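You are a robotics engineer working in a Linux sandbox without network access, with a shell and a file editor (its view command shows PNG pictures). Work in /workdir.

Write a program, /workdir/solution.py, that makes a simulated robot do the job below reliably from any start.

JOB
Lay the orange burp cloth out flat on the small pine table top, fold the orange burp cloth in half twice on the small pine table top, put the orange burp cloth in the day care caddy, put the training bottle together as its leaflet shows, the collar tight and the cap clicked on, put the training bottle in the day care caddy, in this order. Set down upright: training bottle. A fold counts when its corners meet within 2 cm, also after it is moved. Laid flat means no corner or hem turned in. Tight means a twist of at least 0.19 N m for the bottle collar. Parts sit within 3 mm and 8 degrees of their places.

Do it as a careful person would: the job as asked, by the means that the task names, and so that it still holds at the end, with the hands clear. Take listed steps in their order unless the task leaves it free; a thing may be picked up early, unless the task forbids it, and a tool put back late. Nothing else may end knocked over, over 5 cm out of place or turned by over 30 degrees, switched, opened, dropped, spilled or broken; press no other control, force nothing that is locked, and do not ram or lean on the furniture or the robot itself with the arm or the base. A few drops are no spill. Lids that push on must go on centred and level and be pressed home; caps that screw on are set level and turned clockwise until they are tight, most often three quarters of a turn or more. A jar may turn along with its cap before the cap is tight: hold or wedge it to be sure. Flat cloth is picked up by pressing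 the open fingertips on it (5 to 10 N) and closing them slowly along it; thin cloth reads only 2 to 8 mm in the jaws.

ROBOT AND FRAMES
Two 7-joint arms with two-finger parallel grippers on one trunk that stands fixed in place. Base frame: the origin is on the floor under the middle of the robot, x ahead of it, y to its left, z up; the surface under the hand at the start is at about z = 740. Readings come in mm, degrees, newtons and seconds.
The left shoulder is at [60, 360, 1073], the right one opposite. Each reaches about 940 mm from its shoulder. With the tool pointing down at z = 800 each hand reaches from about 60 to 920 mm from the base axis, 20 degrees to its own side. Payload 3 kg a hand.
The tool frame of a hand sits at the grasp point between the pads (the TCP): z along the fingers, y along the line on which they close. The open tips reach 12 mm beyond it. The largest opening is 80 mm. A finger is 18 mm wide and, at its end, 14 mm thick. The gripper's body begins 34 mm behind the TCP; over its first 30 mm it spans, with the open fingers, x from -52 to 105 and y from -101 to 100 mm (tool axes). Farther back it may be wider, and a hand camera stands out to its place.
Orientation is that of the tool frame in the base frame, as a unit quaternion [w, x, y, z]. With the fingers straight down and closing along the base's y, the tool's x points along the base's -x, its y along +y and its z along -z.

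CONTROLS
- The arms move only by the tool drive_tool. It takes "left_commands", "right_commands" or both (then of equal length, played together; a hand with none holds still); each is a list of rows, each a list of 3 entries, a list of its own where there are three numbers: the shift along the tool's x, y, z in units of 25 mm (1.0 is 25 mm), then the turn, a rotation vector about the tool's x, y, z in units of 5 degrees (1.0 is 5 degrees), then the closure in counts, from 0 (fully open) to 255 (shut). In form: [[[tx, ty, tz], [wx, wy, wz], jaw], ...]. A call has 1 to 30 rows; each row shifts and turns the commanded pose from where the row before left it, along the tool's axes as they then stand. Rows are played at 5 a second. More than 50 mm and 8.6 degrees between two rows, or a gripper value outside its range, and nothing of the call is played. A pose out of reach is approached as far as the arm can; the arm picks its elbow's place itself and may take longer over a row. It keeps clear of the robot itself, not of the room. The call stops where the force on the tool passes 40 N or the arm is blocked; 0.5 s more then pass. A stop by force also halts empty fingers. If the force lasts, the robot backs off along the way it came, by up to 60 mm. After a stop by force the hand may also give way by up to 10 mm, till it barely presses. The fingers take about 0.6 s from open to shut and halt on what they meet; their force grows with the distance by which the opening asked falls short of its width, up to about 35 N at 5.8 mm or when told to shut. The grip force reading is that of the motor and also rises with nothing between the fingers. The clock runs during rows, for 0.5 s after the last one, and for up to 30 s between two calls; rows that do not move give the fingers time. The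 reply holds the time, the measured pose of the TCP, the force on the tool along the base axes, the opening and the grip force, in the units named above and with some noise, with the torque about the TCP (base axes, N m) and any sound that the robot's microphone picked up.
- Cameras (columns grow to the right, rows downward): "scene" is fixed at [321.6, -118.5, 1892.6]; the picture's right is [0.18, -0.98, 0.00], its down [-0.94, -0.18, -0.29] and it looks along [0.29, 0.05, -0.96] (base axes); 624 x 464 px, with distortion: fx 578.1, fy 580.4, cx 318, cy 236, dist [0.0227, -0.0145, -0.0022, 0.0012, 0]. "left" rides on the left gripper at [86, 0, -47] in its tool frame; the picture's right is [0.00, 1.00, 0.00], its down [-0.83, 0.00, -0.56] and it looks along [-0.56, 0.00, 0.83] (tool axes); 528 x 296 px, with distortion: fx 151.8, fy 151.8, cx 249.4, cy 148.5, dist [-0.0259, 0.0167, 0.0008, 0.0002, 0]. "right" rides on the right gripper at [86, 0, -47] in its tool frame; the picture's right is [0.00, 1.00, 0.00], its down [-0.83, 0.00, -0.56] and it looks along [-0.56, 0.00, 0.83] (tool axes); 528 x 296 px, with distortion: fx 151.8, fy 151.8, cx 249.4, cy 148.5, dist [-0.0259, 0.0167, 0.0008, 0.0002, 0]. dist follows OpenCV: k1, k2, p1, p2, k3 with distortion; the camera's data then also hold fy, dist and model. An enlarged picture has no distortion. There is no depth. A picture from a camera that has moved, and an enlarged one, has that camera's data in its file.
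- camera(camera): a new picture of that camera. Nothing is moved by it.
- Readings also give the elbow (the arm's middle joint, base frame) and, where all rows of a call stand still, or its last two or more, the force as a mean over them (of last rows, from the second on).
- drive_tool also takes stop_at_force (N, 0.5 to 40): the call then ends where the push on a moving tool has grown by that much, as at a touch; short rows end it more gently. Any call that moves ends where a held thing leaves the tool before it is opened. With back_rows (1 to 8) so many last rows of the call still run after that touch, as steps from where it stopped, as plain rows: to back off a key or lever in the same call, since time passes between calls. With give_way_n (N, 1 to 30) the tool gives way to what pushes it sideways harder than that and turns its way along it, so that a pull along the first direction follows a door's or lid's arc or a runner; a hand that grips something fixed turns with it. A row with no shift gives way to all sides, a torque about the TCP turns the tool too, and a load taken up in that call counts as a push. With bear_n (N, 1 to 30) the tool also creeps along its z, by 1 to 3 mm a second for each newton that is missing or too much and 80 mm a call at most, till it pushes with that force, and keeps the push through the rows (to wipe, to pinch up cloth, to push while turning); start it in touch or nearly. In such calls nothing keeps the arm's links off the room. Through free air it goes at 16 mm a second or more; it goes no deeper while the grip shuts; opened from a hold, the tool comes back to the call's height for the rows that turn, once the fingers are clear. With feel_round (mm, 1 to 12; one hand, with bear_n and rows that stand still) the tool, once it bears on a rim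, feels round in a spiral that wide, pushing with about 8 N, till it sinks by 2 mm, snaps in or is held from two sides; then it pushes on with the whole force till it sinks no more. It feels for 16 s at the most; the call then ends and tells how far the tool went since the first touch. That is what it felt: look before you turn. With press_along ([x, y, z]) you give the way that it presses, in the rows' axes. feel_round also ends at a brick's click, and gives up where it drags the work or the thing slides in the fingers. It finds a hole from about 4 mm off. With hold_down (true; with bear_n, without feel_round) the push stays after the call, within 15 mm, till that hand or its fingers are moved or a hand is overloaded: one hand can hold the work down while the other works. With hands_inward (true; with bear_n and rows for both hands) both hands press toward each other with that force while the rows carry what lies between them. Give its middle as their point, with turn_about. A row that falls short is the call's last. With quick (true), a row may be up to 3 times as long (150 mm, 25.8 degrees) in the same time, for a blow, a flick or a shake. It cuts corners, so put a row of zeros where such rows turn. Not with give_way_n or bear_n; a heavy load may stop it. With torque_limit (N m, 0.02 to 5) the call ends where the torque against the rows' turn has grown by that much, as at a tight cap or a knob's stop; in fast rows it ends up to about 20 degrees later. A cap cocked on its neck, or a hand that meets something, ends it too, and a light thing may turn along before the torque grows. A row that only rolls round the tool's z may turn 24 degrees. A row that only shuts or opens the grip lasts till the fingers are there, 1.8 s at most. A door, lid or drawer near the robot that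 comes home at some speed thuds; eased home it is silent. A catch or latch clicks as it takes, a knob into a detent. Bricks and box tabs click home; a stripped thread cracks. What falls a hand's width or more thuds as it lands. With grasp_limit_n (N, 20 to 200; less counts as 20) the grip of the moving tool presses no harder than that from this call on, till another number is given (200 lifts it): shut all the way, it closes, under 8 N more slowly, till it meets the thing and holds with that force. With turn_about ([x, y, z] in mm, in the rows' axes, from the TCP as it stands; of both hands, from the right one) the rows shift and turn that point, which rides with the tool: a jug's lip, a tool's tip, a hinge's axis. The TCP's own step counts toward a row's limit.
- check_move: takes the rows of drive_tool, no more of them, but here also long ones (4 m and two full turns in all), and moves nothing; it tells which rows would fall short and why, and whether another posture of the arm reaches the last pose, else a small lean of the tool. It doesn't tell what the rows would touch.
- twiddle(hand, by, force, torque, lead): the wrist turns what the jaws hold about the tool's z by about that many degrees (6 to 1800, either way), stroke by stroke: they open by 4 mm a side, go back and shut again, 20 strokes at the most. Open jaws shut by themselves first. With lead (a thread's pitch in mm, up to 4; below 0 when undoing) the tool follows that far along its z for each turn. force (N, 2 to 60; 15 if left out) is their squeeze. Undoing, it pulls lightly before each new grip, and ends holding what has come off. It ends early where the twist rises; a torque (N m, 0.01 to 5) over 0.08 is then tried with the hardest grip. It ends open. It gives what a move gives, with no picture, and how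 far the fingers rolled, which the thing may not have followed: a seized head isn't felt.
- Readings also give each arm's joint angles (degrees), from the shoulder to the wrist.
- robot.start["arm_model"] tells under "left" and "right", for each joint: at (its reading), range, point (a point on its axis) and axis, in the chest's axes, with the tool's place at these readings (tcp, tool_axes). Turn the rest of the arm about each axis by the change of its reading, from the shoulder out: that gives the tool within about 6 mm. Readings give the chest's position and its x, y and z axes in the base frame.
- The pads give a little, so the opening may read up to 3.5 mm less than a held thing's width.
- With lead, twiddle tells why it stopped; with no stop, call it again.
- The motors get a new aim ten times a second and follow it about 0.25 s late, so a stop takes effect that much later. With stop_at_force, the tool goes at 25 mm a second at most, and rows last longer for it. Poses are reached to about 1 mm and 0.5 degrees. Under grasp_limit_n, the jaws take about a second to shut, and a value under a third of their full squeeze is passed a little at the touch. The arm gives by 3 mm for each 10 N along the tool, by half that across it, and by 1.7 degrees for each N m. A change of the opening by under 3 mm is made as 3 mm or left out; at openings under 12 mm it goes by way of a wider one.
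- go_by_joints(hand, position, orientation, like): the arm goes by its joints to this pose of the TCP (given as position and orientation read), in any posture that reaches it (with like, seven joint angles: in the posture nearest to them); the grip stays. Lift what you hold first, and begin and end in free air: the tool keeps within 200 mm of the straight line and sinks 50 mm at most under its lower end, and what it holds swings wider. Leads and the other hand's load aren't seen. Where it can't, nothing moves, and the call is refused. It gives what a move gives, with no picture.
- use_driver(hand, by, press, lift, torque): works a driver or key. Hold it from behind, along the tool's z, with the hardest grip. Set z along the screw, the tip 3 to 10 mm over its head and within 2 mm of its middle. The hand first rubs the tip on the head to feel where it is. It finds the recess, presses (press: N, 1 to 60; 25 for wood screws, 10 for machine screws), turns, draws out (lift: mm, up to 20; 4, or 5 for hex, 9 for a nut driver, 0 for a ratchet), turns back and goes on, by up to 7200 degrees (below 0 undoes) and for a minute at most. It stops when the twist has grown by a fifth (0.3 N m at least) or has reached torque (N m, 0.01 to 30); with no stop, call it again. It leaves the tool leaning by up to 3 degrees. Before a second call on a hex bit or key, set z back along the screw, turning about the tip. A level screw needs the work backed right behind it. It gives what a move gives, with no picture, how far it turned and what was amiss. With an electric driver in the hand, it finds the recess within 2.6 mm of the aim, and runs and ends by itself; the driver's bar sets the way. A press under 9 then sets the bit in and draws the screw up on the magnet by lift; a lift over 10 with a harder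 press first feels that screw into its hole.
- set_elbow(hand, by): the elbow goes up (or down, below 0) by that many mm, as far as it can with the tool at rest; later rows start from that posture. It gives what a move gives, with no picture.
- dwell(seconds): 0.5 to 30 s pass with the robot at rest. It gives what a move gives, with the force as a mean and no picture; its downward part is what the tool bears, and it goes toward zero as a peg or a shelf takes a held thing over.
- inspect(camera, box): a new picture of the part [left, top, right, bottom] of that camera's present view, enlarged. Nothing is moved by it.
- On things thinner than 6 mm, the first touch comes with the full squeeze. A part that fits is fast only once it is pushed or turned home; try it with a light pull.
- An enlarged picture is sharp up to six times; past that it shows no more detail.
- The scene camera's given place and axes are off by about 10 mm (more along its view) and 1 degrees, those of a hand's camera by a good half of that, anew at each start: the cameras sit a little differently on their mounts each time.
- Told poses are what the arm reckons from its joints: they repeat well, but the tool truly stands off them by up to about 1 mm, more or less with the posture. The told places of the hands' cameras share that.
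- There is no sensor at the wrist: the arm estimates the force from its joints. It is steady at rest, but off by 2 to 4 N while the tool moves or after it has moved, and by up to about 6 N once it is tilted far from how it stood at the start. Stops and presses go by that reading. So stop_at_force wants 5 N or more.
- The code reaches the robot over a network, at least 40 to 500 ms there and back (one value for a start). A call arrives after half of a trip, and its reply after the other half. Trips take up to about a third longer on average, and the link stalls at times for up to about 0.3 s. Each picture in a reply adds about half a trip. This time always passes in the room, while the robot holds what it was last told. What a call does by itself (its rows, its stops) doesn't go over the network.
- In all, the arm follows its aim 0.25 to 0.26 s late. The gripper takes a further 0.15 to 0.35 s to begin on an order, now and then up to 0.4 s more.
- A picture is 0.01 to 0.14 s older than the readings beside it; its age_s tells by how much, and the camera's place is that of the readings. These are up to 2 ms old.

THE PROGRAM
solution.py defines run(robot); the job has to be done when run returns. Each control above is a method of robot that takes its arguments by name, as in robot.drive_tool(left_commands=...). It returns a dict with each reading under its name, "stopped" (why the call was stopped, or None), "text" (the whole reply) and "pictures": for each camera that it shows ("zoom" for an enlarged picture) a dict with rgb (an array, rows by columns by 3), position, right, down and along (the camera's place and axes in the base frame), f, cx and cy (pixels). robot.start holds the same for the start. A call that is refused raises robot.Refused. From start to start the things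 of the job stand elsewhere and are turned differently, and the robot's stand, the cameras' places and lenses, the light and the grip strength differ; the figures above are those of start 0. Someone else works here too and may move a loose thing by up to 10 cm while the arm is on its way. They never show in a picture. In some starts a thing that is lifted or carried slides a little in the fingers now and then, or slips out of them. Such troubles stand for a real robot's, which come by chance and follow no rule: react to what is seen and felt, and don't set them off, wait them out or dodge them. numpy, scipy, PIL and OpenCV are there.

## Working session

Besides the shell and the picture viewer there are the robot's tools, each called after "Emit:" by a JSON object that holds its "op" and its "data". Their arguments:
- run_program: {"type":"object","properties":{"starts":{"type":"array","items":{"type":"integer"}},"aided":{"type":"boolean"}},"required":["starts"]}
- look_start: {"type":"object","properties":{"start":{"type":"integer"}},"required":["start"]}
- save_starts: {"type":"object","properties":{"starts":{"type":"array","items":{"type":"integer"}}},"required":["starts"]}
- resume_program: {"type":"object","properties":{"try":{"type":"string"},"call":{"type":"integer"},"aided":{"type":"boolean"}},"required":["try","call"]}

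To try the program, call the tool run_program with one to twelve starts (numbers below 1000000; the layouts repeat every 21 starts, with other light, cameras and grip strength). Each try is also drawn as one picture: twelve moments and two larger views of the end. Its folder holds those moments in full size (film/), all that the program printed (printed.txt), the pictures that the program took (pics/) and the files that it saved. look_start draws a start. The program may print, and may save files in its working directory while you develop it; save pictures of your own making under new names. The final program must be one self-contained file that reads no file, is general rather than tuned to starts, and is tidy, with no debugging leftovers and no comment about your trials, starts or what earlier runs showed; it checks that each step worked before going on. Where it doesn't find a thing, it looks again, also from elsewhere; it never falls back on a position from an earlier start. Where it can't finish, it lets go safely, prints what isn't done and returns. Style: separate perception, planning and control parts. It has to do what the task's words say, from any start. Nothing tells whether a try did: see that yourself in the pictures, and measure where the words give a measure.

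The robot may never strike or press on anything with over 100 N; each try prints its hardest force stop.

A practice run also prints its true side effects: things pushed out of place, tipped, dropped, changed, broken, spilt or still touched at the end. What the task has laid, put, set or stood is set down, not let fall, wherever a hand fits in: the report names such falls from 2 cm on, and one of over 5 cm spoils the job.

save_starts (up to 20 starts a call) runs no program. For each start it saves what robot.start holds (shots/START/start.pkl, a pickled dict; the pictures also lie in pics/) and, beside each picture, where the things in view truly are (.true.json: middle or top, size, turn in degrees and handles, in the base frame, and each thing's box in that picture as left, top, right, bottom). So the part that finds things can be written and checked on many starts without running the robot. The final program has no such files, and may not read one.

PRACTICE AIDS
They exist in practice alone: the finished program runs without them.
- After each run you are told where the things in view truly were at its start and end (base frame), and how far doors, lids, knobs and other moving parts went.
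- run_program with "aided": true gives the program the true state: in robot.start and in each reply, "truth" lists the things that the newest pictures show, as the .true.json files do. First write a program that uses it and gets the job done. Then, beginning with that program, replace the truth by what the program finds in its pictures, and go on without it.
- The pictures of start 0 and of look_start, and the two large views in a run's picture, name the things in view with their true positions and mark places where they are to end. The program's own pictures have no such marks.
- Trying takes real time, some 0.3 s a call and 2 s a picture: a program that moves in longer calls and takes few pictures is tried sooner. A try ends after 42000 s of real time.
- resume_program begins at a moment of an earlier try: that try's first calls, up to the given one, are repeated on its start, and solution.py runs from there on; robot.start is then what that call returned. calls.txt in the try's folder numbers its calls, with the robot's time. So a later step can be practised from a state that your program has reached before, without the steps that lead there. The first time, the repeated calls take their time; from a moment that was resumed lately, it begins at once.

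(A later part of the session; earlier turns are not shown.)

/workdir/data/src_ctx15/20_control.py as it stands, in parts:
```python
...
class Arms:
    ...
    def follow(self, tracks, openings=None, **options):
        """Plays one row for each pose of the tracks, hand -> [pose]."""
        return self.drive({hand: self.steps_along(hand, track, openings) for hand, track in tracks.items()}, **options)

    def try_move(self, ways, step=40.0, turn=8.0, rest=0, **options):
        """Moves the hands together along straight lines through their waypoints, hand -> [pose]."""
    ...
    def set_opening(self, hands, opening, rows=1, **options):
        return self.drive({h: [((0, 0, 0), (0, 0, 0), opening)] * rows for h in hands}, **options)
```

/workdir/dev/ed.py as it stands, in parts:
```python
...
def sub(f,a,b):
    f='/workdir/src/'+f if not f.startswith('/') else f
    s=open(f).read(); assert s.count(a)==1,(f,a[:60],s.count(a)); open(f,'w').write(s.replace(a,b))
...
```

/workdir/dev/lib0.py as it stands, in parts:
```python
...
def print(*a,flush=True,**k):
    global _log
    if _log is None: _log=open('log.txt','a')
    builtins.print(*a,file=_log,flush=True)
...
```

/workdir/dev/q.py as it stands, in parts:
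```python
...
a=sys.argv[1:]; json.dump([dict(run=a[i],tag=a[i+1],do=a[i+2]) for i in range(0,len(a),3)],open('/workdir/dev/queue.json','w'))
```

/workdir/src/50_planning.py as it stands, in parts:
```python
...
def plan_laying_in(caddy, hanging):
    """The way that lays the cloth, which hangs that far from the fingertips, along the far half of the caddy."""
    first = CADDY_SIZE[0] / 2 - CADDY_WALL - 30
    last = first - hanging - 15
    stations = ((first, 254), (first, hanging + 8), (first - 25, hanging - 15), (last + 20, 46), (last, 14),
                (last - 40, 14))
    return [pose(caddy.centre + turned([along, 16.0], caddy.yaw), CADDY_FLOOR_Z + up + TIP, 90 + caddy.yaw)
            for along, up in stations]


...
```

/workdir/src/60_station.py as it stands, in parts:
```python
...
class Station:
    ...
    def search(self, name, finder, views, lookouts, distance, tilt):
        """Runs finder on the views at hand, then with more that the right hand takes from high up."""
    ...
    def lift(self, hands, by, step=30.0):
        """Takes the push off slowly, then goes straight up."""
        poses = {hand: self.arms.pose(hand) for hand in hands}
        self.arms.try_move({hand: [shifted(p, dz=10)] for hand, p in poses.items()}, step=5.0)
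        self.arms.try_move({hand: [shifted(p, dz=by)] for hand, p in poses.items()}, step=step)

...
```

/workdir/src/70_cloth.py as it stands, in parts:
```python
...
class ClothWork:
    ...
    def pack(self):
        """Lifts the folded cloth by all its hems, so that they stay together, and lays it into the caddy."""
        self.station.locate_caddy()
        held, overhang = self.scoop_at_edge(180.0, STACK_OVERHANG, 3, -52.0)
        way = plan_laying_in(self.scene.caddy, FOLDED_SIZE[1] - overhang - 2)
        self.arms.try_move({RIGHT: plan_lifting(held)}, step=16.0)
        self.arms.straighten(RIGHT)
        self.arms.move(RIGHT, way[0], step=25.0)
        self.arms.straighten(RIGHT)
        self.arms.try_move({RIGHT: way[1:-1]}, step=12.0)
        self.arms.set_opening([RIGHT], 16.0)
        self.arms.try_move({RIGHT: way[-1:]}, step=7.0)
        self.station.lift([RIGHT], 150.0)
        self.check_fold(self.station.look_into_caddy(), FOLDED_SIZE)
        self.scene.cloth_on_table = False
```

Emit:
{"op": "resume_program", "data": {"try": "163_start286", "call": 549, "aided": true}}

```text
start 286: the program ran to its end; ended at 972 s after 18 calls; force stops 0; side effects: none; picture: runs/164_start286/film.png
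truly, at the start (base frame, mm): orange burp cloth middle [556.0, -43.0, 751.0], its own corners [[452.0, -134.0, 744.0], [684.0, -219.0, 746.0], [660.0, 51.0, 741.0], [428.0, 133.0, 742.0]], 60% lying open; small pine table top top [710.0, -32.0, 740.0], turned 90.0 degrees; day caddy top [570.0, -345.0, 744.0], turned -90.0 degrees; training bottle middle [569.0, 264.0, 789.0], turned -131.0 degrees; name band middle [652.0, 155.0, 749.0], turned -127.0 degrees; handle ring middle [458.0, 305.0, 757.0], turned -78.0 degrees; air vent middle [766.0, 267.0, 751.0], turned -74.0 degrees; bottle nipple middle [493.0, 175.0, 758.0], turned -95.0 degrees; bottle collar middle [600.0, 369.0, 752.0], turned 12.0 degrees; travel cap middle [763.0, 345.0, 761.0], turned -23.0 degrees; day care caddy middle [570.0, -345.0, 770.0], turned -90.0 degrees; chocolate chip blondie middle [610.0, 533.0, 754.0], turned -93.0 degrees; lemon bar middle [500.0, 533.0, 754.0], turned -89.0 degrees; small baking sheet middle [555.0, 570.0, 746.0], turned -90.0 degrees; bottle leaflet middle [940.0, 51.0, 873.0], turned -94.0 degrees; raspberry bar middle [610.0, 608.0, 754.0], turned -91.0 degrees
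truly, at the end (base frame, mm): orange burp cloth middle [566.0, -344.0, 747.0], its own corners [[483.0, -285.0, 745.0], [485.0, -283.0, 745.0], [459.0, -297.0, 745.0], [461.0, -282.0, 746.0]], 29% lying open; small pine table top top [710.0, -32.0, 740.0], turned 90.0 degrees; day caddy top [570.0, -345.0, 744.0], turned -90.0 degrees; training bottle middle [676.0, 321.0, 789.0], turned -124.0 degrees; name band middle [725.0, 210.0, 749.0], turned 59.0 degrees; handle ring middle [458.0, 305.0, 757.0], turned -78.0 degrees; air vent middle [766.0, 267.0, 751.0], turned -74.0 degrees; bottle nipple middle [546.0, 220.0, 758.0], turned -102.0 degrees; bottle collar middle [600.0, 369.0, 752.0], turned 12.0 degrees; travel cap middle [763.0, 345.0, 761.0], turned -23.0 degrees; day care caddy middle [570.0, -345.0, 770.0], turned -90.0 degrees; lemon bar middle [500.0, 533.0, 754.0], turned -89.0 degrees; fudge brownie middle [500.0, 608.0, 754.0], turned -87.0 degrees; chocolate chip blondie middle [610.0, 533.0, 754.0], turned -93.0 degrees; small baking sheet middle [555.0, 570.0, 746.0], turned -90.0 degrees
```

Emit:
{"op": "resume_program", "data": {"try": "163_start278", "call": 279, "aided": true}}

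```text
start 278: the program ran to its end; ended at 514 s after 18 calls; force stops 0; side effects: none; picture: runs/165_start278/film.png
truly, at the start (base frame, mm): orange burp cloth middle [485.0, -97.0, 751.0], its own corners [[389.0, -194.0, 741.0], [624.0, -265.0, 746.0], [583.0, 4.0, 741.0], [345.0, 69.0, 742.0]], 61% lying open; small pine table top top [610.0, -82.0, 740.0], turned 90.0 degrees; day caddy top [470.0, -395.0, 744.0], turned -90.0 degrees; training bottle middle [489.0, 293.0, 789.0], turned 127.0 degrees; name band middle [617.0, 69.0, 749.0], turned -101.0 degrees; handle ring middle [346.0, 198.0, 757.0], turned -93.0 degrees; air vent middle [348.0, 321.0, 751.0], turned 83.0 degrees; bottle nipple middle [476.0, 174.0, 758.0], turned 34.0 degrees; bottle collar middle [698.0, 290.0, 752.0], turned -43.0 degrees; travel cap middle [695.0, 205.0, 761.0], turned -86.0 degrees; chocolate chip blondie middle [510.0, 483.0, 754.0], turned -93.0 degrees; bottle leaflet middle [849.0, 17.0, 873.0], turned -88.0 degrees; lemon bar middle [400.0, 483.0, 754.0], turned -89.0 degrees; day care caddy middle [470.0, -395.0, 770.0], turned -90.0 degrees; small baking sheet middle [455.0, 520.0, 746.0], turned -90.0 degrees; raspberry bar middle [510.0, 558.0, 754.0], turned -91.0 degrees
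truly, at the end (base frame, mm): orange burp cloth middle [466.0, -396.0, 747.0], its own corners [[394.0, -325.0, 745.0], [392.0, -327.0, 745.0], [363.0, -339.0, 746.0], [361.0, -338.0, 745.0]], 29% lying open; small pine table top top [610.0, -82.0, 740.0], turned 90.0 degrees; day caddy top [470.0, -395.0, 744.0], turned -90.0 degrees; training bottle middle [489.0, 293.0, 789.0], turned 127.0 degrees; name band middle [596.0, 180.0, 749.0], turned -13.0 degrees; handle ring middle [346.0, 198.0, 757.0], turned -93.0 degrees; air vent middle [348.0, 321.0, 751.0], turned 83.0 degrees; bottle nipple middle [476.0, 174.0, 758.0], turned 34.0 degrees; bottle collar middle [698.0, 290.0, 752.0], turned -43.0 degrees; travel cap middle [695.0, 205.0, 761.0], turned -86.0 degrees; day care caddy middle [470.0, -395.0, 770.0], turned -90.0 degrees; lemon bar middle [400.0, 483.0, 754.0], turned -89.0 degrees; chocolate chip blondie middle [510.0, 483.0, 754.0], turned -93.0 degrees; small baking sheet middle [455.0, 520.0, 746.0], turned -90.0 degrees; fudge brownie middle [400.0, 558.0, 754.0], turned -87.0 degrees; raspberry bar middle [510.0, 558.0, 754.0], turned -91.0 degrees
```

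```bash
cd /workdir; cut -c1-200 dev/results.txt
```

```text
164 TRUE [[550,-283,818],[541,-283,812],[552,-294,827],[552,-283,826]] top 827 0.21 gaps [11, 11, 22]
164 3 [ 528.2 -331.2  770.4] 3.00 39.10 TRUE [[518,-286,785],[515,-283,779],[530,-293,794],[524,-282,793]] top 794 0.23 gaps [7, 13, 23]
164 5 [ 528.6 -330.9  769.3] 16.30 0.10 TRUE [[508,-286,780],[507,-283,775],[515,-295,794],[514,-283,792]] top 794 0.24 gaps [6, 12, 24]
164 6 [ 509.1 -331.9  770.4] 16.30 0.00 TRUE [[488,-287,763],[490,-286,760],[493,-297,783],[489,-285,778]] top 785 0.26 gaps [4, 14, 26]
164 7 [ 489.4 -330.9  770.3] 16.30 0.00 TRUE [[483,-286,745],[485,-283,745],[474,-295,783],[471,-284,778]] top 784 0.27 gaps [4, 12, 41]
164 9 [ 489.7 -331.8  830. ] 16.30 0.00 TRUE [[483,-285,745],[485,-283,745],[459,-297,745],[461,-282,746]] top 762 0.29 gaps [3, 15, 30]
165 TRUE [[435,-328,803],[434,-330,802],[453,-337,823],[428,-348,820]] top 825 0.21 gaps [2, 27, 29]
165 3 [ 425.2 -383.2  773. ] 3.10 32.10 TRUE [[409,-330,772],[409,-334,774],[433,-338,793],[409,-348,792]] top 795 0.24 gaps [4, 26, 33]
165 5 [ 425.7 -382.9  775.3] 15.90 0.00 TRUE [[411,-328,776],[411,-330,775],[417,-338,793],[405,-346,791]] top 794 0.24 gaps [2, 15, 24]
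165 6 [ 404.2 -382.6  764.6] 15.90 0.10 TRUE [[393,-326,745],[392,-328,745],[388,-337,768],[386,-342,769]] top 777 0.26 gaps [2, 5, 30]
165 7 [ 385.4 -383.   769.6] 15.90 0.00 TRUE [[393,-326,745],[392,-328,745],[369,-337,770],[368,-342,771]] top 779 0.28 gaps [2, 5, 39]
165 9 [ 386.3 -383.1  830.5] 15.90 0.10 TRUE [[394,-325,745],[392,-327,745],[363,-339,746],[361,-338,745]] top 759 0.29 gaps [3, 2, 35]
```

View /workdir/view/286.png

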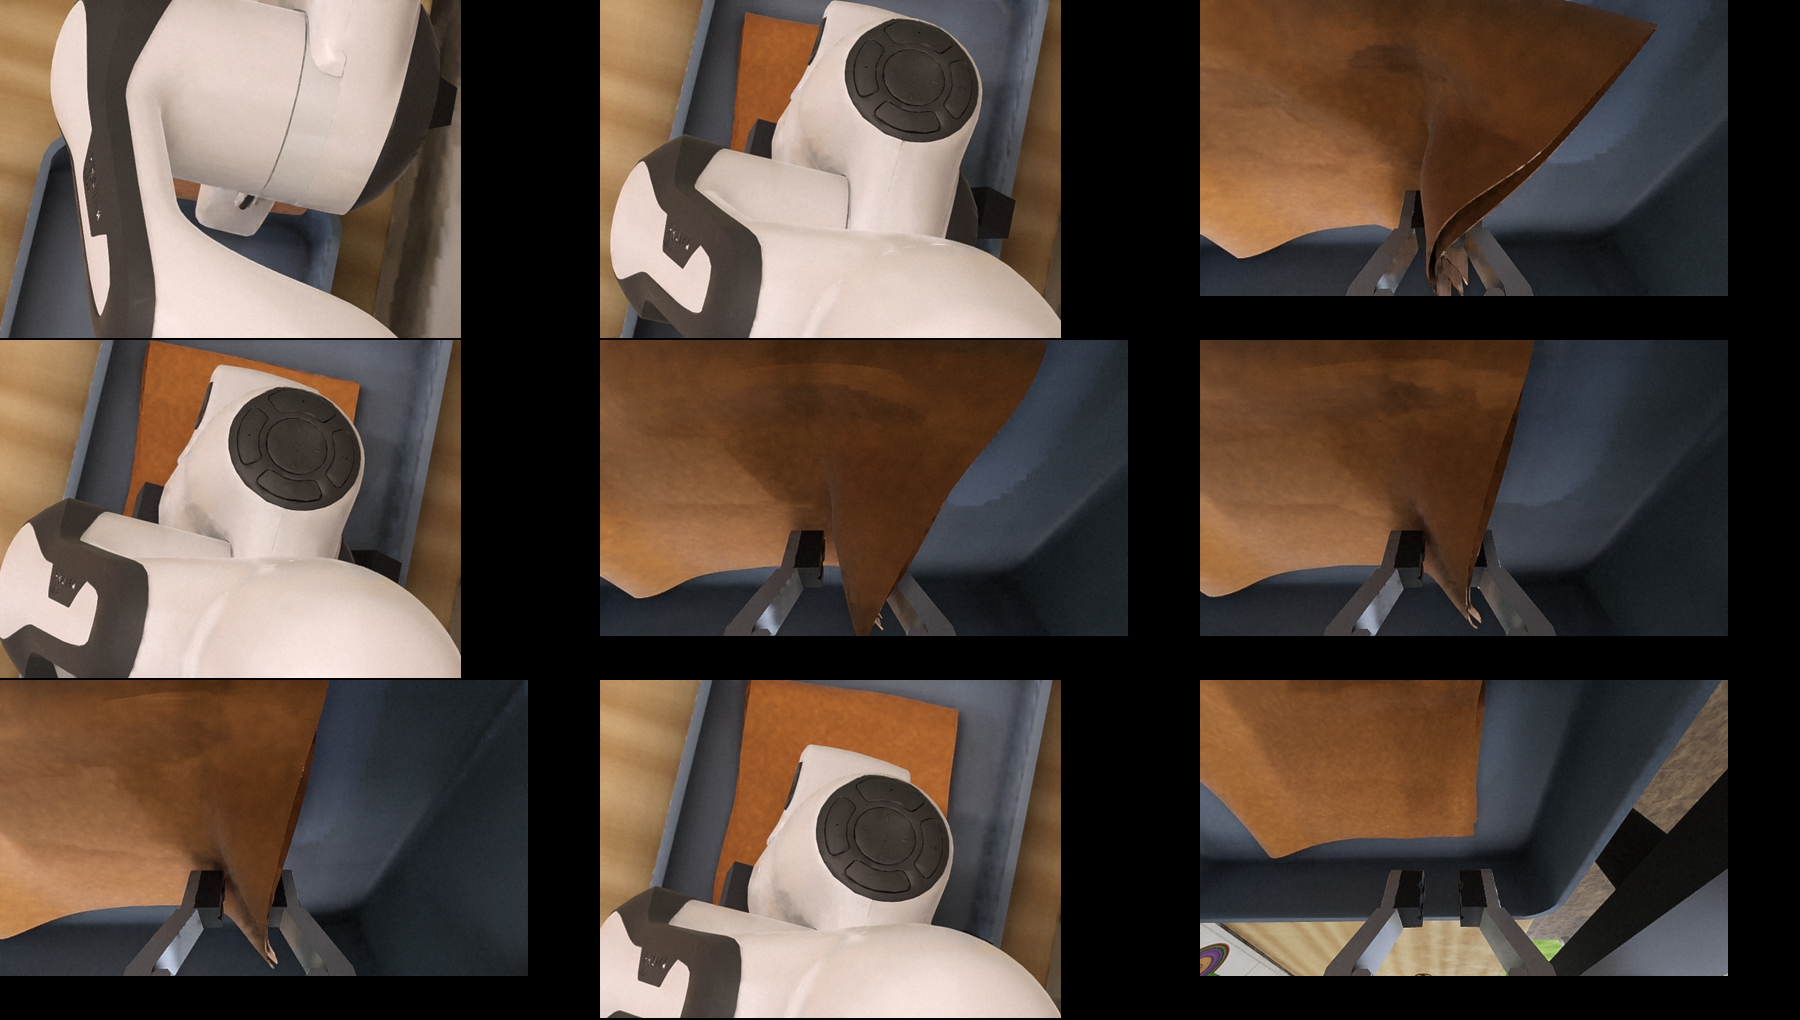

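```bash
cd /workdir; grep -n -A14 "def pack" data/src_ctx15/70_cloth.py | grep -n "opening"; cd dev; cat > /tmp/e.py <<'EOF'
from ed import *
sub('70_cloth.py','''        self.arms.try_move({RIGHT: way[1:-1]}, step=12.0)
        self.arms.set_opening([RIGHT], 16.0)
        self.arms.try_move({RIGHT: way[-1:]}, step=7.0)
''','''        self.arms.try_move({RIGHT: way[1:-2]}, step=12.0)
        self.arms.follow({RIGHT: list(np.linspace(way[-3], way[-2], 4))}, [12.0, 20.0, 28.0, 36.0])
        self.arms.try_move({RIGHT: way[-1:]}, step=7.0)
''')
sub('50_planning.py','''                (last - 40, 14))''','''                (last - 18, 14), (last - 50, 14))''')
EOF
PYTHONPATH=. python /tmp/e.py; cd ..; cat > /tmp/lay.txt <<'EOF'
a.asked_opening[RIGHT]=0
way=plan_laying_in(st.scene.caddy,186-OH-2)
a.try_move({RIGHT:way[1:-2]},step=12.);pic(box=(100,60,430,296))
a.follow({RIGHT: list(np.linspace(way[-3], way[-2], 4))}, [12.0, 20.0, 28.0, 36.0]);pic(box=(100,60,430,296))
a.try_move({RIGHT:way[-1:]},step=7.);pic(box=(100,60,430,296));res(a.readings['right_force'],a.readings['right_joint angles'])
st.lift([RIGHT],60.);pic(box=(100,60,430,296))
EOF
python dev/q.py 163_start286 fold2 "OH=23.9
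$(cat /tmp/lay.txt)" 163_start278 fold2 "OH=20.4
$(cat /tmp/lay.txt)"; : > dev/results.txt
```

```text
13:227-        self.arms.set_opening([RIGHT], 44.0)
```

Emit:
{"op": "resume_program", "data": {"try": "163_start286", "call": 549, "aided": true}}

```text
start 286: the program ran to its end; ended at 967 s after 10 calls; force stops 0; side effects: none; picture: runs/166_start286/film.png
truly, at the start (base frame, mm): orange burp cloth middle [556.0, -43.0, 751.0], its own corners [[452.0, -134.0, 744.0], [684.0, -219.0, 746.0], [660.0, 51.0, 741.0], [428.0, 133.0, 742.0]], 60% lying open; small pine table top top [710.0, -32.0, 740.0], turned 90.0 degrees; day caddy top [570.0, -345.0, 744.0], turned -90.0 degrees; training bottle middle [569.0, 264.0, 789.0], turned -131.0 degrees; name band middle [652.0, 155.0, 749.0], turned -127.0 degrees; handle ring middle [458.0, 305.0, 757.0], turned -78.0 degrees; air vent middle [766.0, 267.0, 751.0], turned -74.0 degrees; bottle nipple middle [493.0, 175.0, 758.0], turned -95.0 degrees; bottle collar middle [600.0, 369.0, 752.0], turned 12.0 degrees; travel cap middle [763.0, 345.0, 761.0], turned -23.0 degrees; day care caddy middle [570.0, -345.0, 770.0], turned -90.0 degrees; chocolate chip blondie middle [610.0, 533.0, 754.0], turned -93.0 degrees; lemon bar middle [500.0, 533.0, 754.0], turned -89.0 degrees; small baking sheet middle [555.0, 570.0, 746.0], turned -90.0 degrees; bottle leaflet middle [940.0, 51.0, 873.0], turned -94.0 degrees; raspberry bar middle [610.0, 608.0, 754.0], turned -91.0 degrees
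truly, at the end (base frame, mm): orange burp cloth middle [578.0, -343.0, 747.0], its own corners [[484.0, -285.0, 745.0], [486.0, -283.0, 745.0], [481.0, -296.0, 747.0], [481.0, -283.0, 748.0]], 27% lying open; small pine table top top [710.0, -32.0, 740.0], turned 90.0 degrees; day caddy top [570.0, -345.0, 744.0], turned -90.0 degrees; training bottle middle [676.0, 321.0, 789.0], turned -124.0 degrees; name band middle [725.0, 210.0, 749.0], turned 59.0 degrees; handle ring middle [458.0, 305.0, 757.0], turned -78.0 degrees; air vent middle [766.0, 267.0, 751.0], turned -74.0 degrees; bottle nipple middle [546.0, 220.0, 758.0], turned -102.0 degrees; bottle collar middle [600.0, 369.0, 752.0], turned 12.0 degrees; travel cap middle [763.0, 345.0, 761.0], turned -23.0 degrees; day care caddy middle [570.0, -345.0, 770.0], turned -90.0 degrees; lemon bar middle [500.0, 533.0, 754.0], turned -89.0 degrees; chocolate chip blondie middle [610.0, 533.0, 754.0], turned -93.0 degrees; small baking sheet middle [555.0, 570.0, 746.0], turned -90.0 degrees
```

Emit:
{"op": "resume_program", "data": {"try": "163_start278", "call": 279, "aided": true}}

```text
start 278: the program ran to its end; ended at 508 s after 10 calls; force stops 0; side effects: none; picture: runs/167_start278/film.png
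truly, at the start (base frame, mm): orange burp cloth middle [485.0, -97.0, 751.0], its own corners [[389.0, -194.0, 741.0], [624.0, -265.0, 746.0], [583.0, 4.0, 741.0], [345.0, 69.0, 742.0]], 61% lying open; small pine table top top [610.0, -82.0, 740.0], turned 90.0 degrees; day caddy top [470.0, -395.0, 744.0], turned -90.0 degrees; training bottle middle [489.0, 293.0, 789.0], turned 127.0 degrees; name band middle [617.0, 69.0, 749.0], turned -101.0 degrees; handle ring middle [346.0, 198.0, 757.0], turned -93.0 degrees; air vent middle [348.0, 321.0, 751.0], turned 83.0 degrees; bottle nipple middle [476.0, 174.0, 758.0], turned 34.0 degrees; bottle collar middle [698.0, 290.0, 752.0], turned -43.0 degrees; travel cap middle [695.0, 205.0, 761.0], turned -86.0 degrees; chocolate chip blondie middle [510.0, 483.0, 754.0], turned -93.0 degrees; bottle leaflet middle [849.0, 17.0, 873.0], turned -88.0 degrees; lemon bar middle [400.0, 483.0, 754.0], turned -89.0 degrees; day care caddy middle [470.0, -395.0, 770.0], turned -90.0 degrees; small baking sheet middle [455.0, 520.0, 746.0], turned -90.0 degrees; raspberry bar middle [510.0, 558.0, 754.0], turned -91.0 degrees
truly, at the end (base frame, mm): orange burp cloth middle [478.0, -395.0, 747.0], its own corners [[398.0, -324.0, 745.0], [396.0, -328.0, 745.0], [386.0, -337.0, 746.0], [382.0, -338.0, 745.0]], 27% lying open; small pine table top top [610.0, -82.0, 740.0], turned 90.0 degrees; day caddy top [470.0, -395.0, 744.0], turned -90.0 degrees; training bottle middle [489.0, 293.0, 789.0], turned 127.0 degrees; name band middle [596.0, 180.0, 749.0], turned -13.0 degrees; handle ring middle [346.0, 198.0, 757.0], turned -93.0 degrees; air vent middle [348.0, 321.0, 751.0], turned 83.0 degrees; bottle nipple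 middle [476.0, 174.0, 758.0], turned 34.0 degrees; bottle collar middle [698.0, 290.0, 752.0], turned -43.0 degrees; travel cap middle [695.0, 205.0, 761.0], turned -86.0 degrees; day care caddy middle [470.0, -395.0, 770.0], turned -90.0 degrees; lemon bar middle [400.0, 483.0, 754.0], turned -89.0 degrees; chocolate chip blondie middle [510.0, 483.0, 754.0], turned -93.0 degrees; small baking sheet middle [455.0, 520.0, 746.0], turned -90.0 degrees; fudge brownie middle [400.0, 558.0, 754.0], turned -87.0 degrees; raspberry bar middle [510.0, 558.0, 754.0], turned -91.0 degrees
```

```bash
cd /workdir; cut -c1-200 dev/results.txt; cut -c1-330 runs/167_start278/calls.log
```

```text
166 1 [ 529.1 -331.1  769.9] 3.00 39.30 TRUE [[518,-286,784],[516,-283,779],[531,-294,794],[525,-283,793]] top 794 0.23 gaps [6, 13, 24]
166 2 [ 510.5 -331.2  770.4] 36.30 0.10 TRUE [[484,-286,745],[486,-284,745],[490,-296,769],[487,-284,767]] top 771 0.26 gaps [3, 13, 27]
166 3 [ 478.9 -331.1  770. ] 36.30 0.10 TRUE [[484,-285,745],[486,-283,745],[481,-296,747],[481,-283,748]] top 762 0.27 gaps [3, 13, 14]
166 (0.70 0.50 1.50) (6.50 20.10 -1.80 150.10 3.40 9.90 -88.50)
166 4 [ 479.1 -331.6  830.5] 36.30 0.00 TRUE [[484,-285,745],[486,-283,745],[481,-296,747],[481,-283,748]] top 762 0.27 gaps [3, 13, 14]
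167 1 [ 425.7 -382.3  774.1] 3.00 32.20 TRUE [[410,-330,773],[410,-332,774],[433,-337,794],[409,-347,792]] top 796 0.23 gaps [2, 26, 32]
167 2 [ 406.1 -383.1  766.9] 36.00 0.00 TRUE [[398,-324,745],[396,-328,745],[386,-337,751],[382,-339,745]] top 766 0.27 gaps [4, 7, 22]
167 3 [ 374.9 -382.1  769.8] 36.00 0.10 TRUE [[398,-324,745],[396,-328,745],[386,-337,746],[382,-338,745]] top 761 0.28 gaps [4, 4, 21]
167 (-1.60 -2.50 -1.60) (-0.70 13.20 0.20 167.60 12.60 -0.80 -102.90)
167 4 [ 375.4 -382.4  829.4] 36.00 0.10 TRUE [[398,-324,745],[396,-328,745],[386,-337,746],[382,-338,745]] top 761 0.27 gaps [4, 4, 21]
1 493.8 dwell {'seconds': 0.5} 
2 500.4 drive_tool  r[29] [425.7, -382.3, 774.1] F[-0.3, -3.1, 8.5] Tz0.22 w3.0 g32.2 E[223, -356, 1356] J[3, 15, -3, 160, 12, 5, -102] ["right joints allow a turn about the tool's z of: [260.0, -160.0]"]
3 None inspect {'camera': 'right', 'box': [100, 60, 430, 296]} 
4 502.7 drive_tool  r[4] [406.1, -383.1, 766.9] F[-1.0, -3.2, -2.2] Tz0.0 w36.0 g0.0 E[225, -359, 1355] J[1, 16, -2, 162, 12, 2, -103] ["right joints allow a turn about the tool's z of: [270.0, -160.0]"]
5 None inspect {'camera': 'right', 'box': [100, 60, 430, 296]} 
6 505.1 drive_tool  r[5] [374.9, -382.1, 769.8] F[-1.6, -2.5, -1.6] Tz0.06 w36.0 g0.1 E[211, -361, 1362] J[-1, 13, 0, 168, 13, -1, -103] ["right joints allow a turn about the tool's z of: [270.0, -160.0]"]
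7 None inspect {'camera': 'right', 'box': [100, 60, 430, 296]} 
8 506.7 drive_tool  r[2] [375.0, -381.8, 779.5] F[-2.6, -1.6, -2.1] Tz-0.01 w36.0 g0.1 E[198, -358, 1369] J[2, 10, -2, 168, 12, 1, -102] ["right joints allow a turn about the tool's z of: [260.0, -160.0]"]
9 507.9 drive_tool  r[2] [375.4, -382.4, 829.4] F[-2.6, -1.4, -2.0] Tz-0.03 w36.0 g0.1 E[122, -371, 1393] J[10, -4, -15, 171, -5, 13, -90] ["right joints allow a turn about the tool's z of: [210.0, -120.0]"]
10 None inspect {'camera': 'right', 'box': [100, 60, 430, 296]} 
```

```bash
cd /workdir; cat > dev/fs3.py <<'EOF'
import glob,re,sys,json,numpy as np
for d in sorted(sum([glob.glob('/workdir/runs/%s*'%a) for a in sys.argv[1:]],[])):
    try: L=open(d+'/steps.log').read().split('\n')
    except Exception: continue
    C=None; out=[]; nf=0
    for l in L:
        if m:=re.search(r'(\[\[\S+\]\]) TRUE (\[\[\S+\]\])',l): S=np.array(json.loads(m[1])); C=np.array(json.loads(m[2]))
        if ' fold_once ->' in l: out+=['f1',(C[1]-C[0])[:2],(C[2]-C[3])[:2]]
        if 'can_follow right 8 False' in l: nf+=1
        if m:=re.search(r'turn_to_edge 90.*-> (\S+)',l): oh=float(m[1]); C0=C; S0=S; nf=0
        if m:=re.match(r'(\d+) scoop (\S+)',l): fr=float(m[2])
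        if ' fold_again ->' in l:
            out+=['front %d roll %d'%(fr,25-3*nf),'seen-true',S0[1]-C0[:2,:2].mean(0),'lower moved',(C-C0)[:2,:2].mean(0),'upper',C[2:,:2].mean(0)-C0[:2,:2].mean(0),'oh-true %.1f'%(oh-(fr-C0[2:,0].mean())),'d23',(C0[2]-C0[3])[:2],(C[2]-C[3])[:2]]
    print(d[-12:].replace('_start',' '),*[np.round(o).astype(int).tolist() if isinstance(o,np.ndarray) else o for o in out])
EOF
python dev/fs3.py 163 156 | sort -k9,9
```

```text
156 278 f1 [4, -4] [4, 0] front 249 roll 19 seen-true [-2, 2] lower moved [-9, -2] upper [5, 0] oh-true 4.7 d23 [0, 4] [-2, 4]
163 283 f1 [7, 0] [6, 1] front 249 roll 19 seen-true [-4, -2] lower moved [-10, -2] upper [-3, -6] oh-true 2.4 d23 [0, 7] [-2, 7]
156 263 f1 [2, -1] [7, 1] front 250 roll 19 seen-true [-2, 2] lower moved [-8, -2] upper [4, 0] oh-true 1.3 d23 [0, 9] [-1, 10]
163 278 f1 [5, -4] [3, -1] front 250 roll 19 seen-true [-1, 4] lower moved [-9, -2] upper [0, 4] oh-true 4.1 d23 [1, 5] [-3, 6]
163 284 f1 [3, -2] [6, 0] front 250 roll 19 seen-true [-2, 2] lower moved [-7, -2] upper [0, 2] oh-true 3.8 d23 [1, 7] [-1, 8]
156 264 f1 [3, -1] [9, 1] front 349 roll 25 seen-true [-4, -2] lower moved [-5, -1] upper [5, 2] oh-true 4.4 d23 [0, 9] [-1, 10]
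156 265 f1 [3, -1] [8, 2] front 349 roll 25 seen-true [-4, 0] lower moved [-4, -2] upper [4, -2] oh-true 3.0 d23 [0, 8] [-1, 8]
156 269 f1 [3, -1] [7, 1] front 349 roll 25 seen-true [-2, 0] lower moved [-4, -2] upper [4, -2] oh-true 2.1 d23 [1, 8] [-2, 8]
156 276 f1 [2, 0] [8, 0] front 349 roll 25 seen-true [-1, 2] lower moved [-4, 0] upper [4, 0] oh-true 1.1 d23 [3, 9] [-3, 10]
156 279 f1 [3, -4] [3, 0] front 349 roll 25 seen-true [-7, 0] lower moved [-4, 0] upper [-2, -8] oh-true 2.9 d23 [2, 3] [-4, 1]
163 280 f1 [0, -3] [5, 0] front 349 roll 25 seen-true [-2, 2] lower moved [-4, -2] upper [-1, 0] oh-true 2.0 d23 [2, 5] [-2, 5]
163 285 f1 [3, 0] [7, -1] front 349 roll 25 seen-true [-3, -2] lower moved [-4, -1] upper [-4, 1] oh-true 4.6 d23 [1, 8] [-3, 8]
163 286 f1 [0, 3] [14, 4] front 349 roll 25 seen-true [0, 2] lower moved [-4, -2] upper [2, 3] oh-true 2.2 d23 [-2, 14] [1, 14]
163 290 f1 [3, -1] [8, 1] front 349 roll 25 seen-true [-2, 0] lower moved [-6, 0] upper [-2, 0] oh-true 2.9 d23 [0, 8] [-1, 9]
163 287 f1 [2, -2] [6, 0] front 350 roll 25 seen-true [-2, 2] lower moved [-4, 0] upper [-4, 2] oh-true 4.4 d23 [0, 7] [-2, 7]
163 289 f1 [3, -4] [4, -1] front 350 roll 25 seen-true [-1, 2] lower moved [-2, -1] upper [-4, 2] oh-true 5.1 d23 [1, 4] [-14, 2]
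156 266 f1 [1, 1] [7, 0] front 351 roll 25 seen-true [-1, 2] lower moved [-4, -2] upper [5, 4] oh-true 2.8 d23 [0, 8] [-2, 9]
156 274 f1 [4, -1] [6, -1] front 398 roll 25 seen-true [-2, 2] lower moved [-3, -1] upper [5, -2] oh-true 4.5 d23 [4, 6] [-6, 7]
163 282 f1 [3, -1] [8, -2] front 398 roll 25 seen-true [-2, 0] lower moved [-5, -1] upper [-2, -2] oh-true 4.5 d23 [1, 8] [-3, 8]
156 267 f1 [5, -2] [7, -1] front 399 roll 25 seen-true [-2, 1] lower moved [-5, 0] upper [4, 1] oh-true 4.5 d23 [2, 8] [-3, 8]
156 277 f1 [3, -3] [6, -2] front 399 roll 25 seen-true [-2, 4] lower moved [-3, 0] upper [0, 3] oh-true 3.1 d23 [2, 6] [-4, 5]
163 288 f1 [3, -2] [7, 0] front 400 roll 25 seen-true [-1, 4] lower moved [-6, -2] upper [-2, 2] oh-true 0.4 d23 [2, 7] [-3, 8]
156 275 f1 [3, -2] [7, -1] front 450 roll 25 seen-true [-2, 4] lower moved [-4, -1] upper [4, 1] oh-true 0.9 d23 [4, 6] [-6, 5]
163 281 f1 [3, -1] [7, 1] front 450 roll 25 seen-true [-2, 4] lower moved [-2, 0] upper [-3, 2] oh-true 2.3 d23 [-1, 6] [-2, 7]
```

```bash
cd /workdir; grep -n "stopped\|Stopped" runs/163_start280/calls.log | grep -v "stop_at_force" | cut -c1-420; grep -n '!' runs/163_start283/steps.log; cat dev/low.py; for s in 281 287; do echo == $s; n=$(grep "lower_onto_bottle handle ring" runs/163_start$s/steps.log | head -1 | cut -d' ' -f1); m=$(grep "bring_over_bottle handle ring" runs/163_start$s/steps.log | head -1 | cut -d' ' -f1); awk -v m=$m -v n=$n '$1+0>=m-14 && $1+0<=m+1' runs/163_start$s/steps.log | cut -c1-200; awk -v m=$m -v n=$n '$1+0>=m && $1+0<=m+14' runs/163_start$s/calls.log | cut -c1-125; done
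```

```text
608:447 663.3 drive_tool {'grasp_limit_n': 20} l[3] [416.5, 170.5, 776.3] F[-0.1, 0.8, -0.9] Tz0.09 w11.0 g3.8 E[215, 281, 1350] ["left joints allow a turn about the tool's z of: [200.0, -220.0]", 'stopped in row 1 (left hand): the force on the tool passed its limit at 60 N (the readings are from after the stop); the commanded']
17:42 ! set_down bottle [645.1 290. ] 0.00 192.95 something slipped out of a hand
import glob,re,sys
for d in sorted(sum([glob.glob('/workdir/runs/%s*'%a) for a in sys.argv[1:]],[])):
    try: L=open(d+'/steps.log').read().split('\n')
    except Exception: continue
    out=[]
    for a,b in zip(L,L[1:]):
        if ' lower_onto_bottle ' in b:
            n=int(b.split()[0])-int(a.split()[0])
            if n>5: out.append('%s:%d%s'%(b.split('[')[0].split()[-1],n,'' if 'True' in b else 'F'))
    if out: print(d[-12:],*out)
== 281
327 find_upright ((name band 744.00)) [575.5 -20.2] [616.5  20.8] -> ([595.3  -0.2] 0.42) (err [ 0.3 -0.2] tz 745.00 tilt 0)
327 look_from_above -78.92 ->
327 find_upright ((name band 744.00)) [583.3 -12.2] [608.3  12.8] -> ([595.3  -0.2] 0.42) (err [ 0.3 -0.2] tz 745.00 tilt 0)
327 sits_right name band -> True
327 fit name band -> None
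327 KEEP band 327
330 find_upright ((handle ring 740.00)) [488.  139.7] [529.  180.7] -> ([509.  158.9] 0.74) (err [ 1.  -0.1] tz 740.00 tilt 0)
330 find_handles [509.  158.9] 740.00 -> 88.00 (-93.00 (740.00 764.00))
330 hover_over left handle ring (0) -> [509.  158.9 753.5 -69.1   0.   -0. ]
334 take left handle ring (0) -> [509.  158.9 753.5 -69.1   0.   -0. ]
334 plan_low_carry left [509.4 158.7 767.2 -68.8  -0.2  -0. ] [595.3  -0.2 877.5 -78.9   0.    0. ] handle ring -> ([526.2  85.6 767.2 -72.9  -0.1  -0. ])
339 find_upright ((name band 744.00)) [575.3 -20.2] [616.3  20.8] -> ([595.3   0.3] 0.42) (err [0.3 0.3] tz 745.00 tilt 0)
339 find_upright ((handle ring 864.10)) [571.2 -24.1] [620.2  24.9] 2.00 -> ([595.   -0.4] 0.68) (err [-0.  -0.4] tz 864.00 tilt 0)
339 offset_in_hand handle ring -> 0.35
339 bring_over_bottle handle ring -78.94 -> [595.3   0.3 877.5 -78.9   0.    0. ]
339 None inspect {'camera': 'left', 'box': [101, 84, 414, 259]} 
340 692.9 drive_tool  l[3] [596.6, 0.1, 857.0] F[0.9, -1.0, 2.3] Tz0.04 w58.6 g18.2 E[260, 226, 1294] ["left joints allow a t
341 694.1 drive_tool  l[1] [594.9, 0.5, 857.4] F[0.6, -1.9, 0.9] Tz0.03 w58.6 g17.6 E[258, 228, 1296] ["left joints allow a t
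342 701.1 drive_tool {'stop_at_force': 7.0} l[30] [596.4, -2.3, 851.9] F[-1.4, -0.3, -0.7] Tz0.15 w58.6 g17.6 E[262, 224, 129
343 705.7 drive_tool {'stop_at_force': 7.0} l[18] [595.4, -0.3, 850.4] F[1.4, -1.5, 1.1] Tz0.02 w58.6 g18.3 E[263, 226, 1291]
344 707.5 drive_tool {'stop_at_force': 7.0} l[4] [595.8, -0.1, 844.1] F[0.8, -1.0, 1.4] Tz0.06 w58.6 g17.4 E[265, 225, 1288] 
345 708.8 drive_tool  l[1] [595.5, -0.1, 848.9] F[0.1, -1.5, 0.7] Tz0.1 w58.6 g18.3 E[263, 226, 1290] ["left joints allow a t
346 710.0 drive_tool  l[1] [596.5, 0.2, 849.0] F[-0.9, -1.0, 1.0] Tz0.06 w58.6 g18.1 E[264, 226, 1291] ["left joints allow a 
347 711.6 drive_tool {'stop_at_force': 7.0} l[30] [598.2, -0.1, 848.7] F[0.0, -2.8, -0.6] Tz0.0 w58.6 g17.7 E[264, 226, 1289]
348 712.8 drive_tool  l[1] [598.0, 0.1, 853.6] F[-0.9, -2.1, -0.7] Tz0.05 w58.6 g17.7 E[263, 227, 1291] ["left joints allow a
349 714.0 drive_tool  l[1] [594.5, 0.6, 853.6] F[-0.3, -2.6, -0.4] Tz0.02 w58.6 g17.6 E[260, 228, 1293] ["left joints allow a
350 721.2 drive_tool {'stop_at_force': 7.0} l[30] [595.5, -1.8, 848.3] F[0.1, -2.2, 1.5] Tz0.13 w58.6 g17.6 E[264, 227, 1291]
351 725.8 drive_tool {'stop_at_force': 7.0} l[18] [594.1, -0.2, 845.9] F[-0.6, -0.5, 1.4] Tz-0.04 w58.6 g17.8 E[264, 227, 129
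352 727.5 drive_tool {'stop_at_force': 7.0} l[3] [594.1, -0.8, 844.4] F[-0.6, -0.6, 0.2] Tz0.05 w58.6 g17.1 E[265, 226, 1290]
353 728.7 drive_tool  l[1] [594.1, -0.2, 849.2] F[0.0, -1.5, -1.6] Tz-0.01 w58.6 g18.2 E[263, 228, 1292] ["left joints allow 
== 287
399 find_upright ((name band 744.00)) [514.8 -21.6] [555.8  19.4] -> ([534.8  -1.4] 0.41) (err [-0.2  0.6] tz 745.00 tilt 0)
399 look_from_above -82.29 ->
399 find_upright ((name band 744.00)) [522.8 -13.4] [547.8  11.6] -> ([534.8  -1.4] 0.41) (err [-0.2  0.6] tz 745.00 tilt 0)
399 sits_right name band -> True
399 fit name band -> None
399 KEEP band 399
402 find_upright ((handle ring 740.00)) [437.3 241.3] [478.3 282.3] -> ([457.1 259.8] 0.78) (err [ 0.1 -0.2] tz 740.00 tilt 0)
402 find_handles [457.1 259.8] 740.00 -> 100.00 (-81.00 (740.00 764.00))
402 hover_over left handle ring (0) -> [457.1 259.8 753.5 -79.    0.   -0. ]
406 take left handle ring (0) -> [457.1 259.8 753.5 -79.    0.   -0. ]
406 plan_low_carry left [456.8 260.1 767.2 -79.    0.   -0.2] [534.8  -1.4 877.5 -82.3   0.    0. ] handle ring -> ([395.7 184.9 767.2 -79.6   0.   -0.1] [465.3  91.8 767.2 -81.    0.   -0.1])
412 find_upright ((name band 744.00)) [514.8 -21.4] [555.8  19.6] -> ([534.8  -1.4] 0.42) (err [-0.2  0.6] tz 745.00 tilt 0)
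412 find_upright ((handle ring 863.70)) [511.5 -25.2] [560.5  23.8] 2.00 -> ([535.   -1.2] 0.63) (err [ 0.  -0.2] tz 864.00 tilt 0)
412 offset_in_hand handle ring -> 0.50
412 bring_over_bottle handle ring -82.27 -> [534.8  -1.4 877.5 -82.3   0.    0. ]
412 None inspect {'camera': 'left', 'box': [50, 77, 440, 296]} 
413 733.5 drive_tool  l[3] [534.2, -1.0, 857.1] F[-1.7, 1.2, 0.0] Tz-0.04 w58.9 g17.5 E[229, 233, 1322] ["left joints allow a
414 740.3 drive_tool {'stop_at_force': 7.0} l[30] [535.6, -3.1, 852.2] F[0.1, 0.4, -2.3] Tz-0.06 w58.9 g17.6 E[232, 229, 1319
415 744.7 drive_tool {'stop_at_force': 7.0} l[18] [534.8, -1.2, 850.6] F[0.4, 1.3, -0.8] Tz-0.02 w58.9 g17.5 E[232, 231, 1319
416 746.3 drive_tool {'stop_at_force': 7.0} l[4] [534.8, -1.3, 845.0] F[0.3, 1.2, 1.0] Tz0.11 w58.9 g17.2 E[235, 228, 1316] [
417 747.3 drive_tool  l[1] [534.6, -1.3, 850.2] F[-0.1, 0.8, -0.8] Tz-0.15 w58.9 g18.0 E[231, 230, 1318] ["left joints allow 
418 748.4 drive_tool  l[1] [536.2, -1.5, 849.8] F[-0.7, -0.1, -1.1] Tz0.0 w58.9 g18.0 E[234, 232, 1318] ["left joints allow a
419 755.2 drive_tool {'stop_at_force': 7.0} l[30] [536.7, -3.3, 844.8] F[0.6, 0.0, 1.3] Tz0.06 w58.9 g17.4 E[236, 229, 1314] 
420 759.7 drive_tool {'stop_at_force': 7.0} l[18] [536.1, -1.0, 844.3] F[-1.8, 1.6, 4.8] Tz-0.08 w58.9 g18.0 E[237, 231, 1315
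421 761.0 drive_tool {'stop_at_force': 7.0} l[2] [536.5, -1.2, 843.5] F[-1.1, 1.3, 0.8] Tz0.02 w59.1 g17.9 E[237, 231, 1315] 
422 762.1 drive_tool  l[1] [536.5, -1.1, 849.2] F[-0.7, 1.3, 0.9] Tz-0.07 w59.1 g18.3 E[235, 232, 1316] ["left joints allow a
423 763.1 drive_tool  l[1] [533.0, -1.4, 849.1] F[-0.7, 1.6, 1.2] Tz0.03 w59.1 g18.2 E[232, 233, 1319] ["left joints allow a 
424 770.0 drive_tool {'stop_at_force': 7.0} l[30] [534.5, -3.2, 843.9] F[-0.8, 2.2, 2.4] Tz0.05 w59.1 g18.3 E[237, 231, 1315]
425 774.4 drive_tool {'stop_at_force': 7.0} l[18] [533.4, -1.2, 843.7] F[-0.8, 3.8, 4.0] Tz-0.18 w59.1 g18.0 E[237, 232, 1315
426 775.8 drive_tool {'stop_at_force': 7.0} l[2] [533.8, -1.5, 843.6] F[-0.1, 2.5, 0.2] Tz-0.02 w59.1 g18.3 E[237, 232, 1315]
```

```bash
cd /workdir; grep -H "passed its limit at" runs/1[2-6]*/calls.log | grep -v stop_at_force | sed -E 's/E\[.*passed its limit at ([0-9]+) N.*/ => \1 N/' | cut -c6-190; echo; grep -H "passed its limit at" runs/1[2-6]*/calls.log | sed -E 's/E\[.*passed its limit at ([0-9]+) N.*/ => \1/' | awk '$NF>30' | grep stop_at_force | cut -c6-190; sed -n '/^44[3-9] /p' runs/163_start280/calls.log | cut -c1-140; grep -c "take left nipple" runs/1[2-6]*/steps.log | awk -F: '{s+=$2} END {print s}'; grep -B3 "take left nipple" runs/163_start280/steps.log | cut -c1-200
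```

```text
137_start258/calls.log:70 568.5 drive_tool  l[8] [515.4, 159.5, 830.5] F[0.3, -0.3, 1.0] Tz0.05 w59.7 g0.1  => 40 N
137_start258/calls.log:# ! set_down handle ring [515.1 160. ] 0.00 0.00 a hand did not get where it was sent (stopped in row 5 (left hand): the force on the tool passed its limit at 40 
137_start258/calls.log:# ! put_aside handle ring [515.1 160. ] 0.00 a hand did not get where it was sent (stopped in row 5 (left hand): the force on the tool passed its limit at 40 N (t
137_start258/calls.log:# ! take_back handle ring a hand did not get where it was sent (stopped in row 5 (left hand): the force on the tool passed its limit at 40 N (the readings are fro
137_start258/calls.log:# ! fit handle ring a hand did not get where it was sent (stopped in row 5 (left hand): the force on the tool passed its limit at 40 N (the readings are from afte
137_start258/calls.log:# ! assemble a hand did not get where it was sent (stopped in row 5 (left hand): the force on the tool passed its limit at 40 N (the readings are from after the s
138_start258/calls.log:268 848.4 drive_tool {'grasp_limit_n': 20} l[3] [636.4, 176.3, 775.4] F[-1.5, -0.8, 7.6] Tz-0.01 w10.3 g19.6  => 40 N
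156_start265/calls.log:409 638.4 drive_tool  l[1] [459.2, 303.5, 753.0] F[0.5, -1.0, 2.5] Tz-0.04 w77.8 g0.0  => 45 N
156_start279/calls.log:454 817.8 drive_tool {'bear_n': 30, 'torque_limit': 1.0} l[28] [540.4, -0.3, 857.7] F[-1.5, 1.4, 4.2] Tz0.01 w44.0 g25.9  => 40 N
156_start279/calls.log:# roll 140.00 5.00 -> stopped in row 3 (left hand): the force on the tool passed its limit at 40 N (the readings are from after the stop); the commanded pose is n
163_start280/calls.log:447 663.3 drive_tool {'grasp_limit_n': 20} l[3] [416.5, 170.5, 776.3] F[-0.1, 0.8, -0.9] Tz0.09 w11.0 g3.8  => 60 N

142_start265/calls.log:431 678.4 drive_tool {'stop_at_force': 6.0} l[20] [460.1, 304.0, 752.7] F[1.4, -2.0, 1.1] Tz-0.04 w57.8 g18.7  => 40
443 658.3 drive_tool  l[2] [415.5, 170.9, 876.7] F[0.5, -1.6, -1.5] Tz-0.03 w38.5 g0.0 E[122, 325, 1391] ["left joints allow a turn about th
444 None inspect {'camera': 'left', 'box': [149, 64, 356, 181]} 
445 659.9 drive_tool  l[4] [416.0, 170.8, 793.1] F[-0.3, -0.4, -1.0] Tz-0.08 w38.5 g0.0 E[200, 287, 1359] ["left joints allow a turn about t
446 661.3 drive_tool {'stop_at_force': 9.0} l[4] [416.4, 170.4, 776.4] F[-0.7, -0.2, -0.9] Tz0.08 w38.5 g0.0 E[214, 280, 1349] ["left joints
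447 663.3 drive_tool {'grasp_limit_n': 20} l[3] [416.5, 170.5, 776.3] F[-0.1, 0.8, -0.9] Tz0.09 w11.0 g3.8 E[215, 281, 1350] ["left joints a
448 664.5 drive_tool  l[3] [414.8, 170.0, 791.0] F[-0.2, -1.1, -1.2] Tz0.02 w10.3 g17.9 E[202, 289, 1358] ["left joints allow a turn about t
449 666.6 drive_tool  l[7] [467.3, 98.7, 790.5] F[-0.4, 0.3, -2.4] Tz0.08 w10.3 g17.9 E[227, 259, 1335] ["left joints allow a turn about the
77
46 shift bottle -> None
49 find_upright ((nipple 740.00)) [423.  136.2] [464.  177.2] -> ([442.8 155.7] 0.80) (err [ 0.8 -0.3] tz 740.00 tilt 0)
49 hover_over left nipple (0 7 -7 14 -14 20 -20 27 34 41) -> [442.8 155.7 776.3 -83.    0.   -0. ]
53 take left nipple -> [442.8 155.7 776.3 -83.    0.   -0. ]
--
441 KEEP vent 441
444 find_upright ((nipple 740.00)) [395.7 150.3] [436.7 191.3] -> ([415.4 170.3] 0.82) (err [0.4 0.3] tz 740.00 tilt 0)
444 hover_over left nipple (0) -> [415.4 170.3 776.3 -83.1   0.   -0. ]
448 take left nipple (0) -> [415.4 170.3 776.3 -83.1   0.   -0. ]
```

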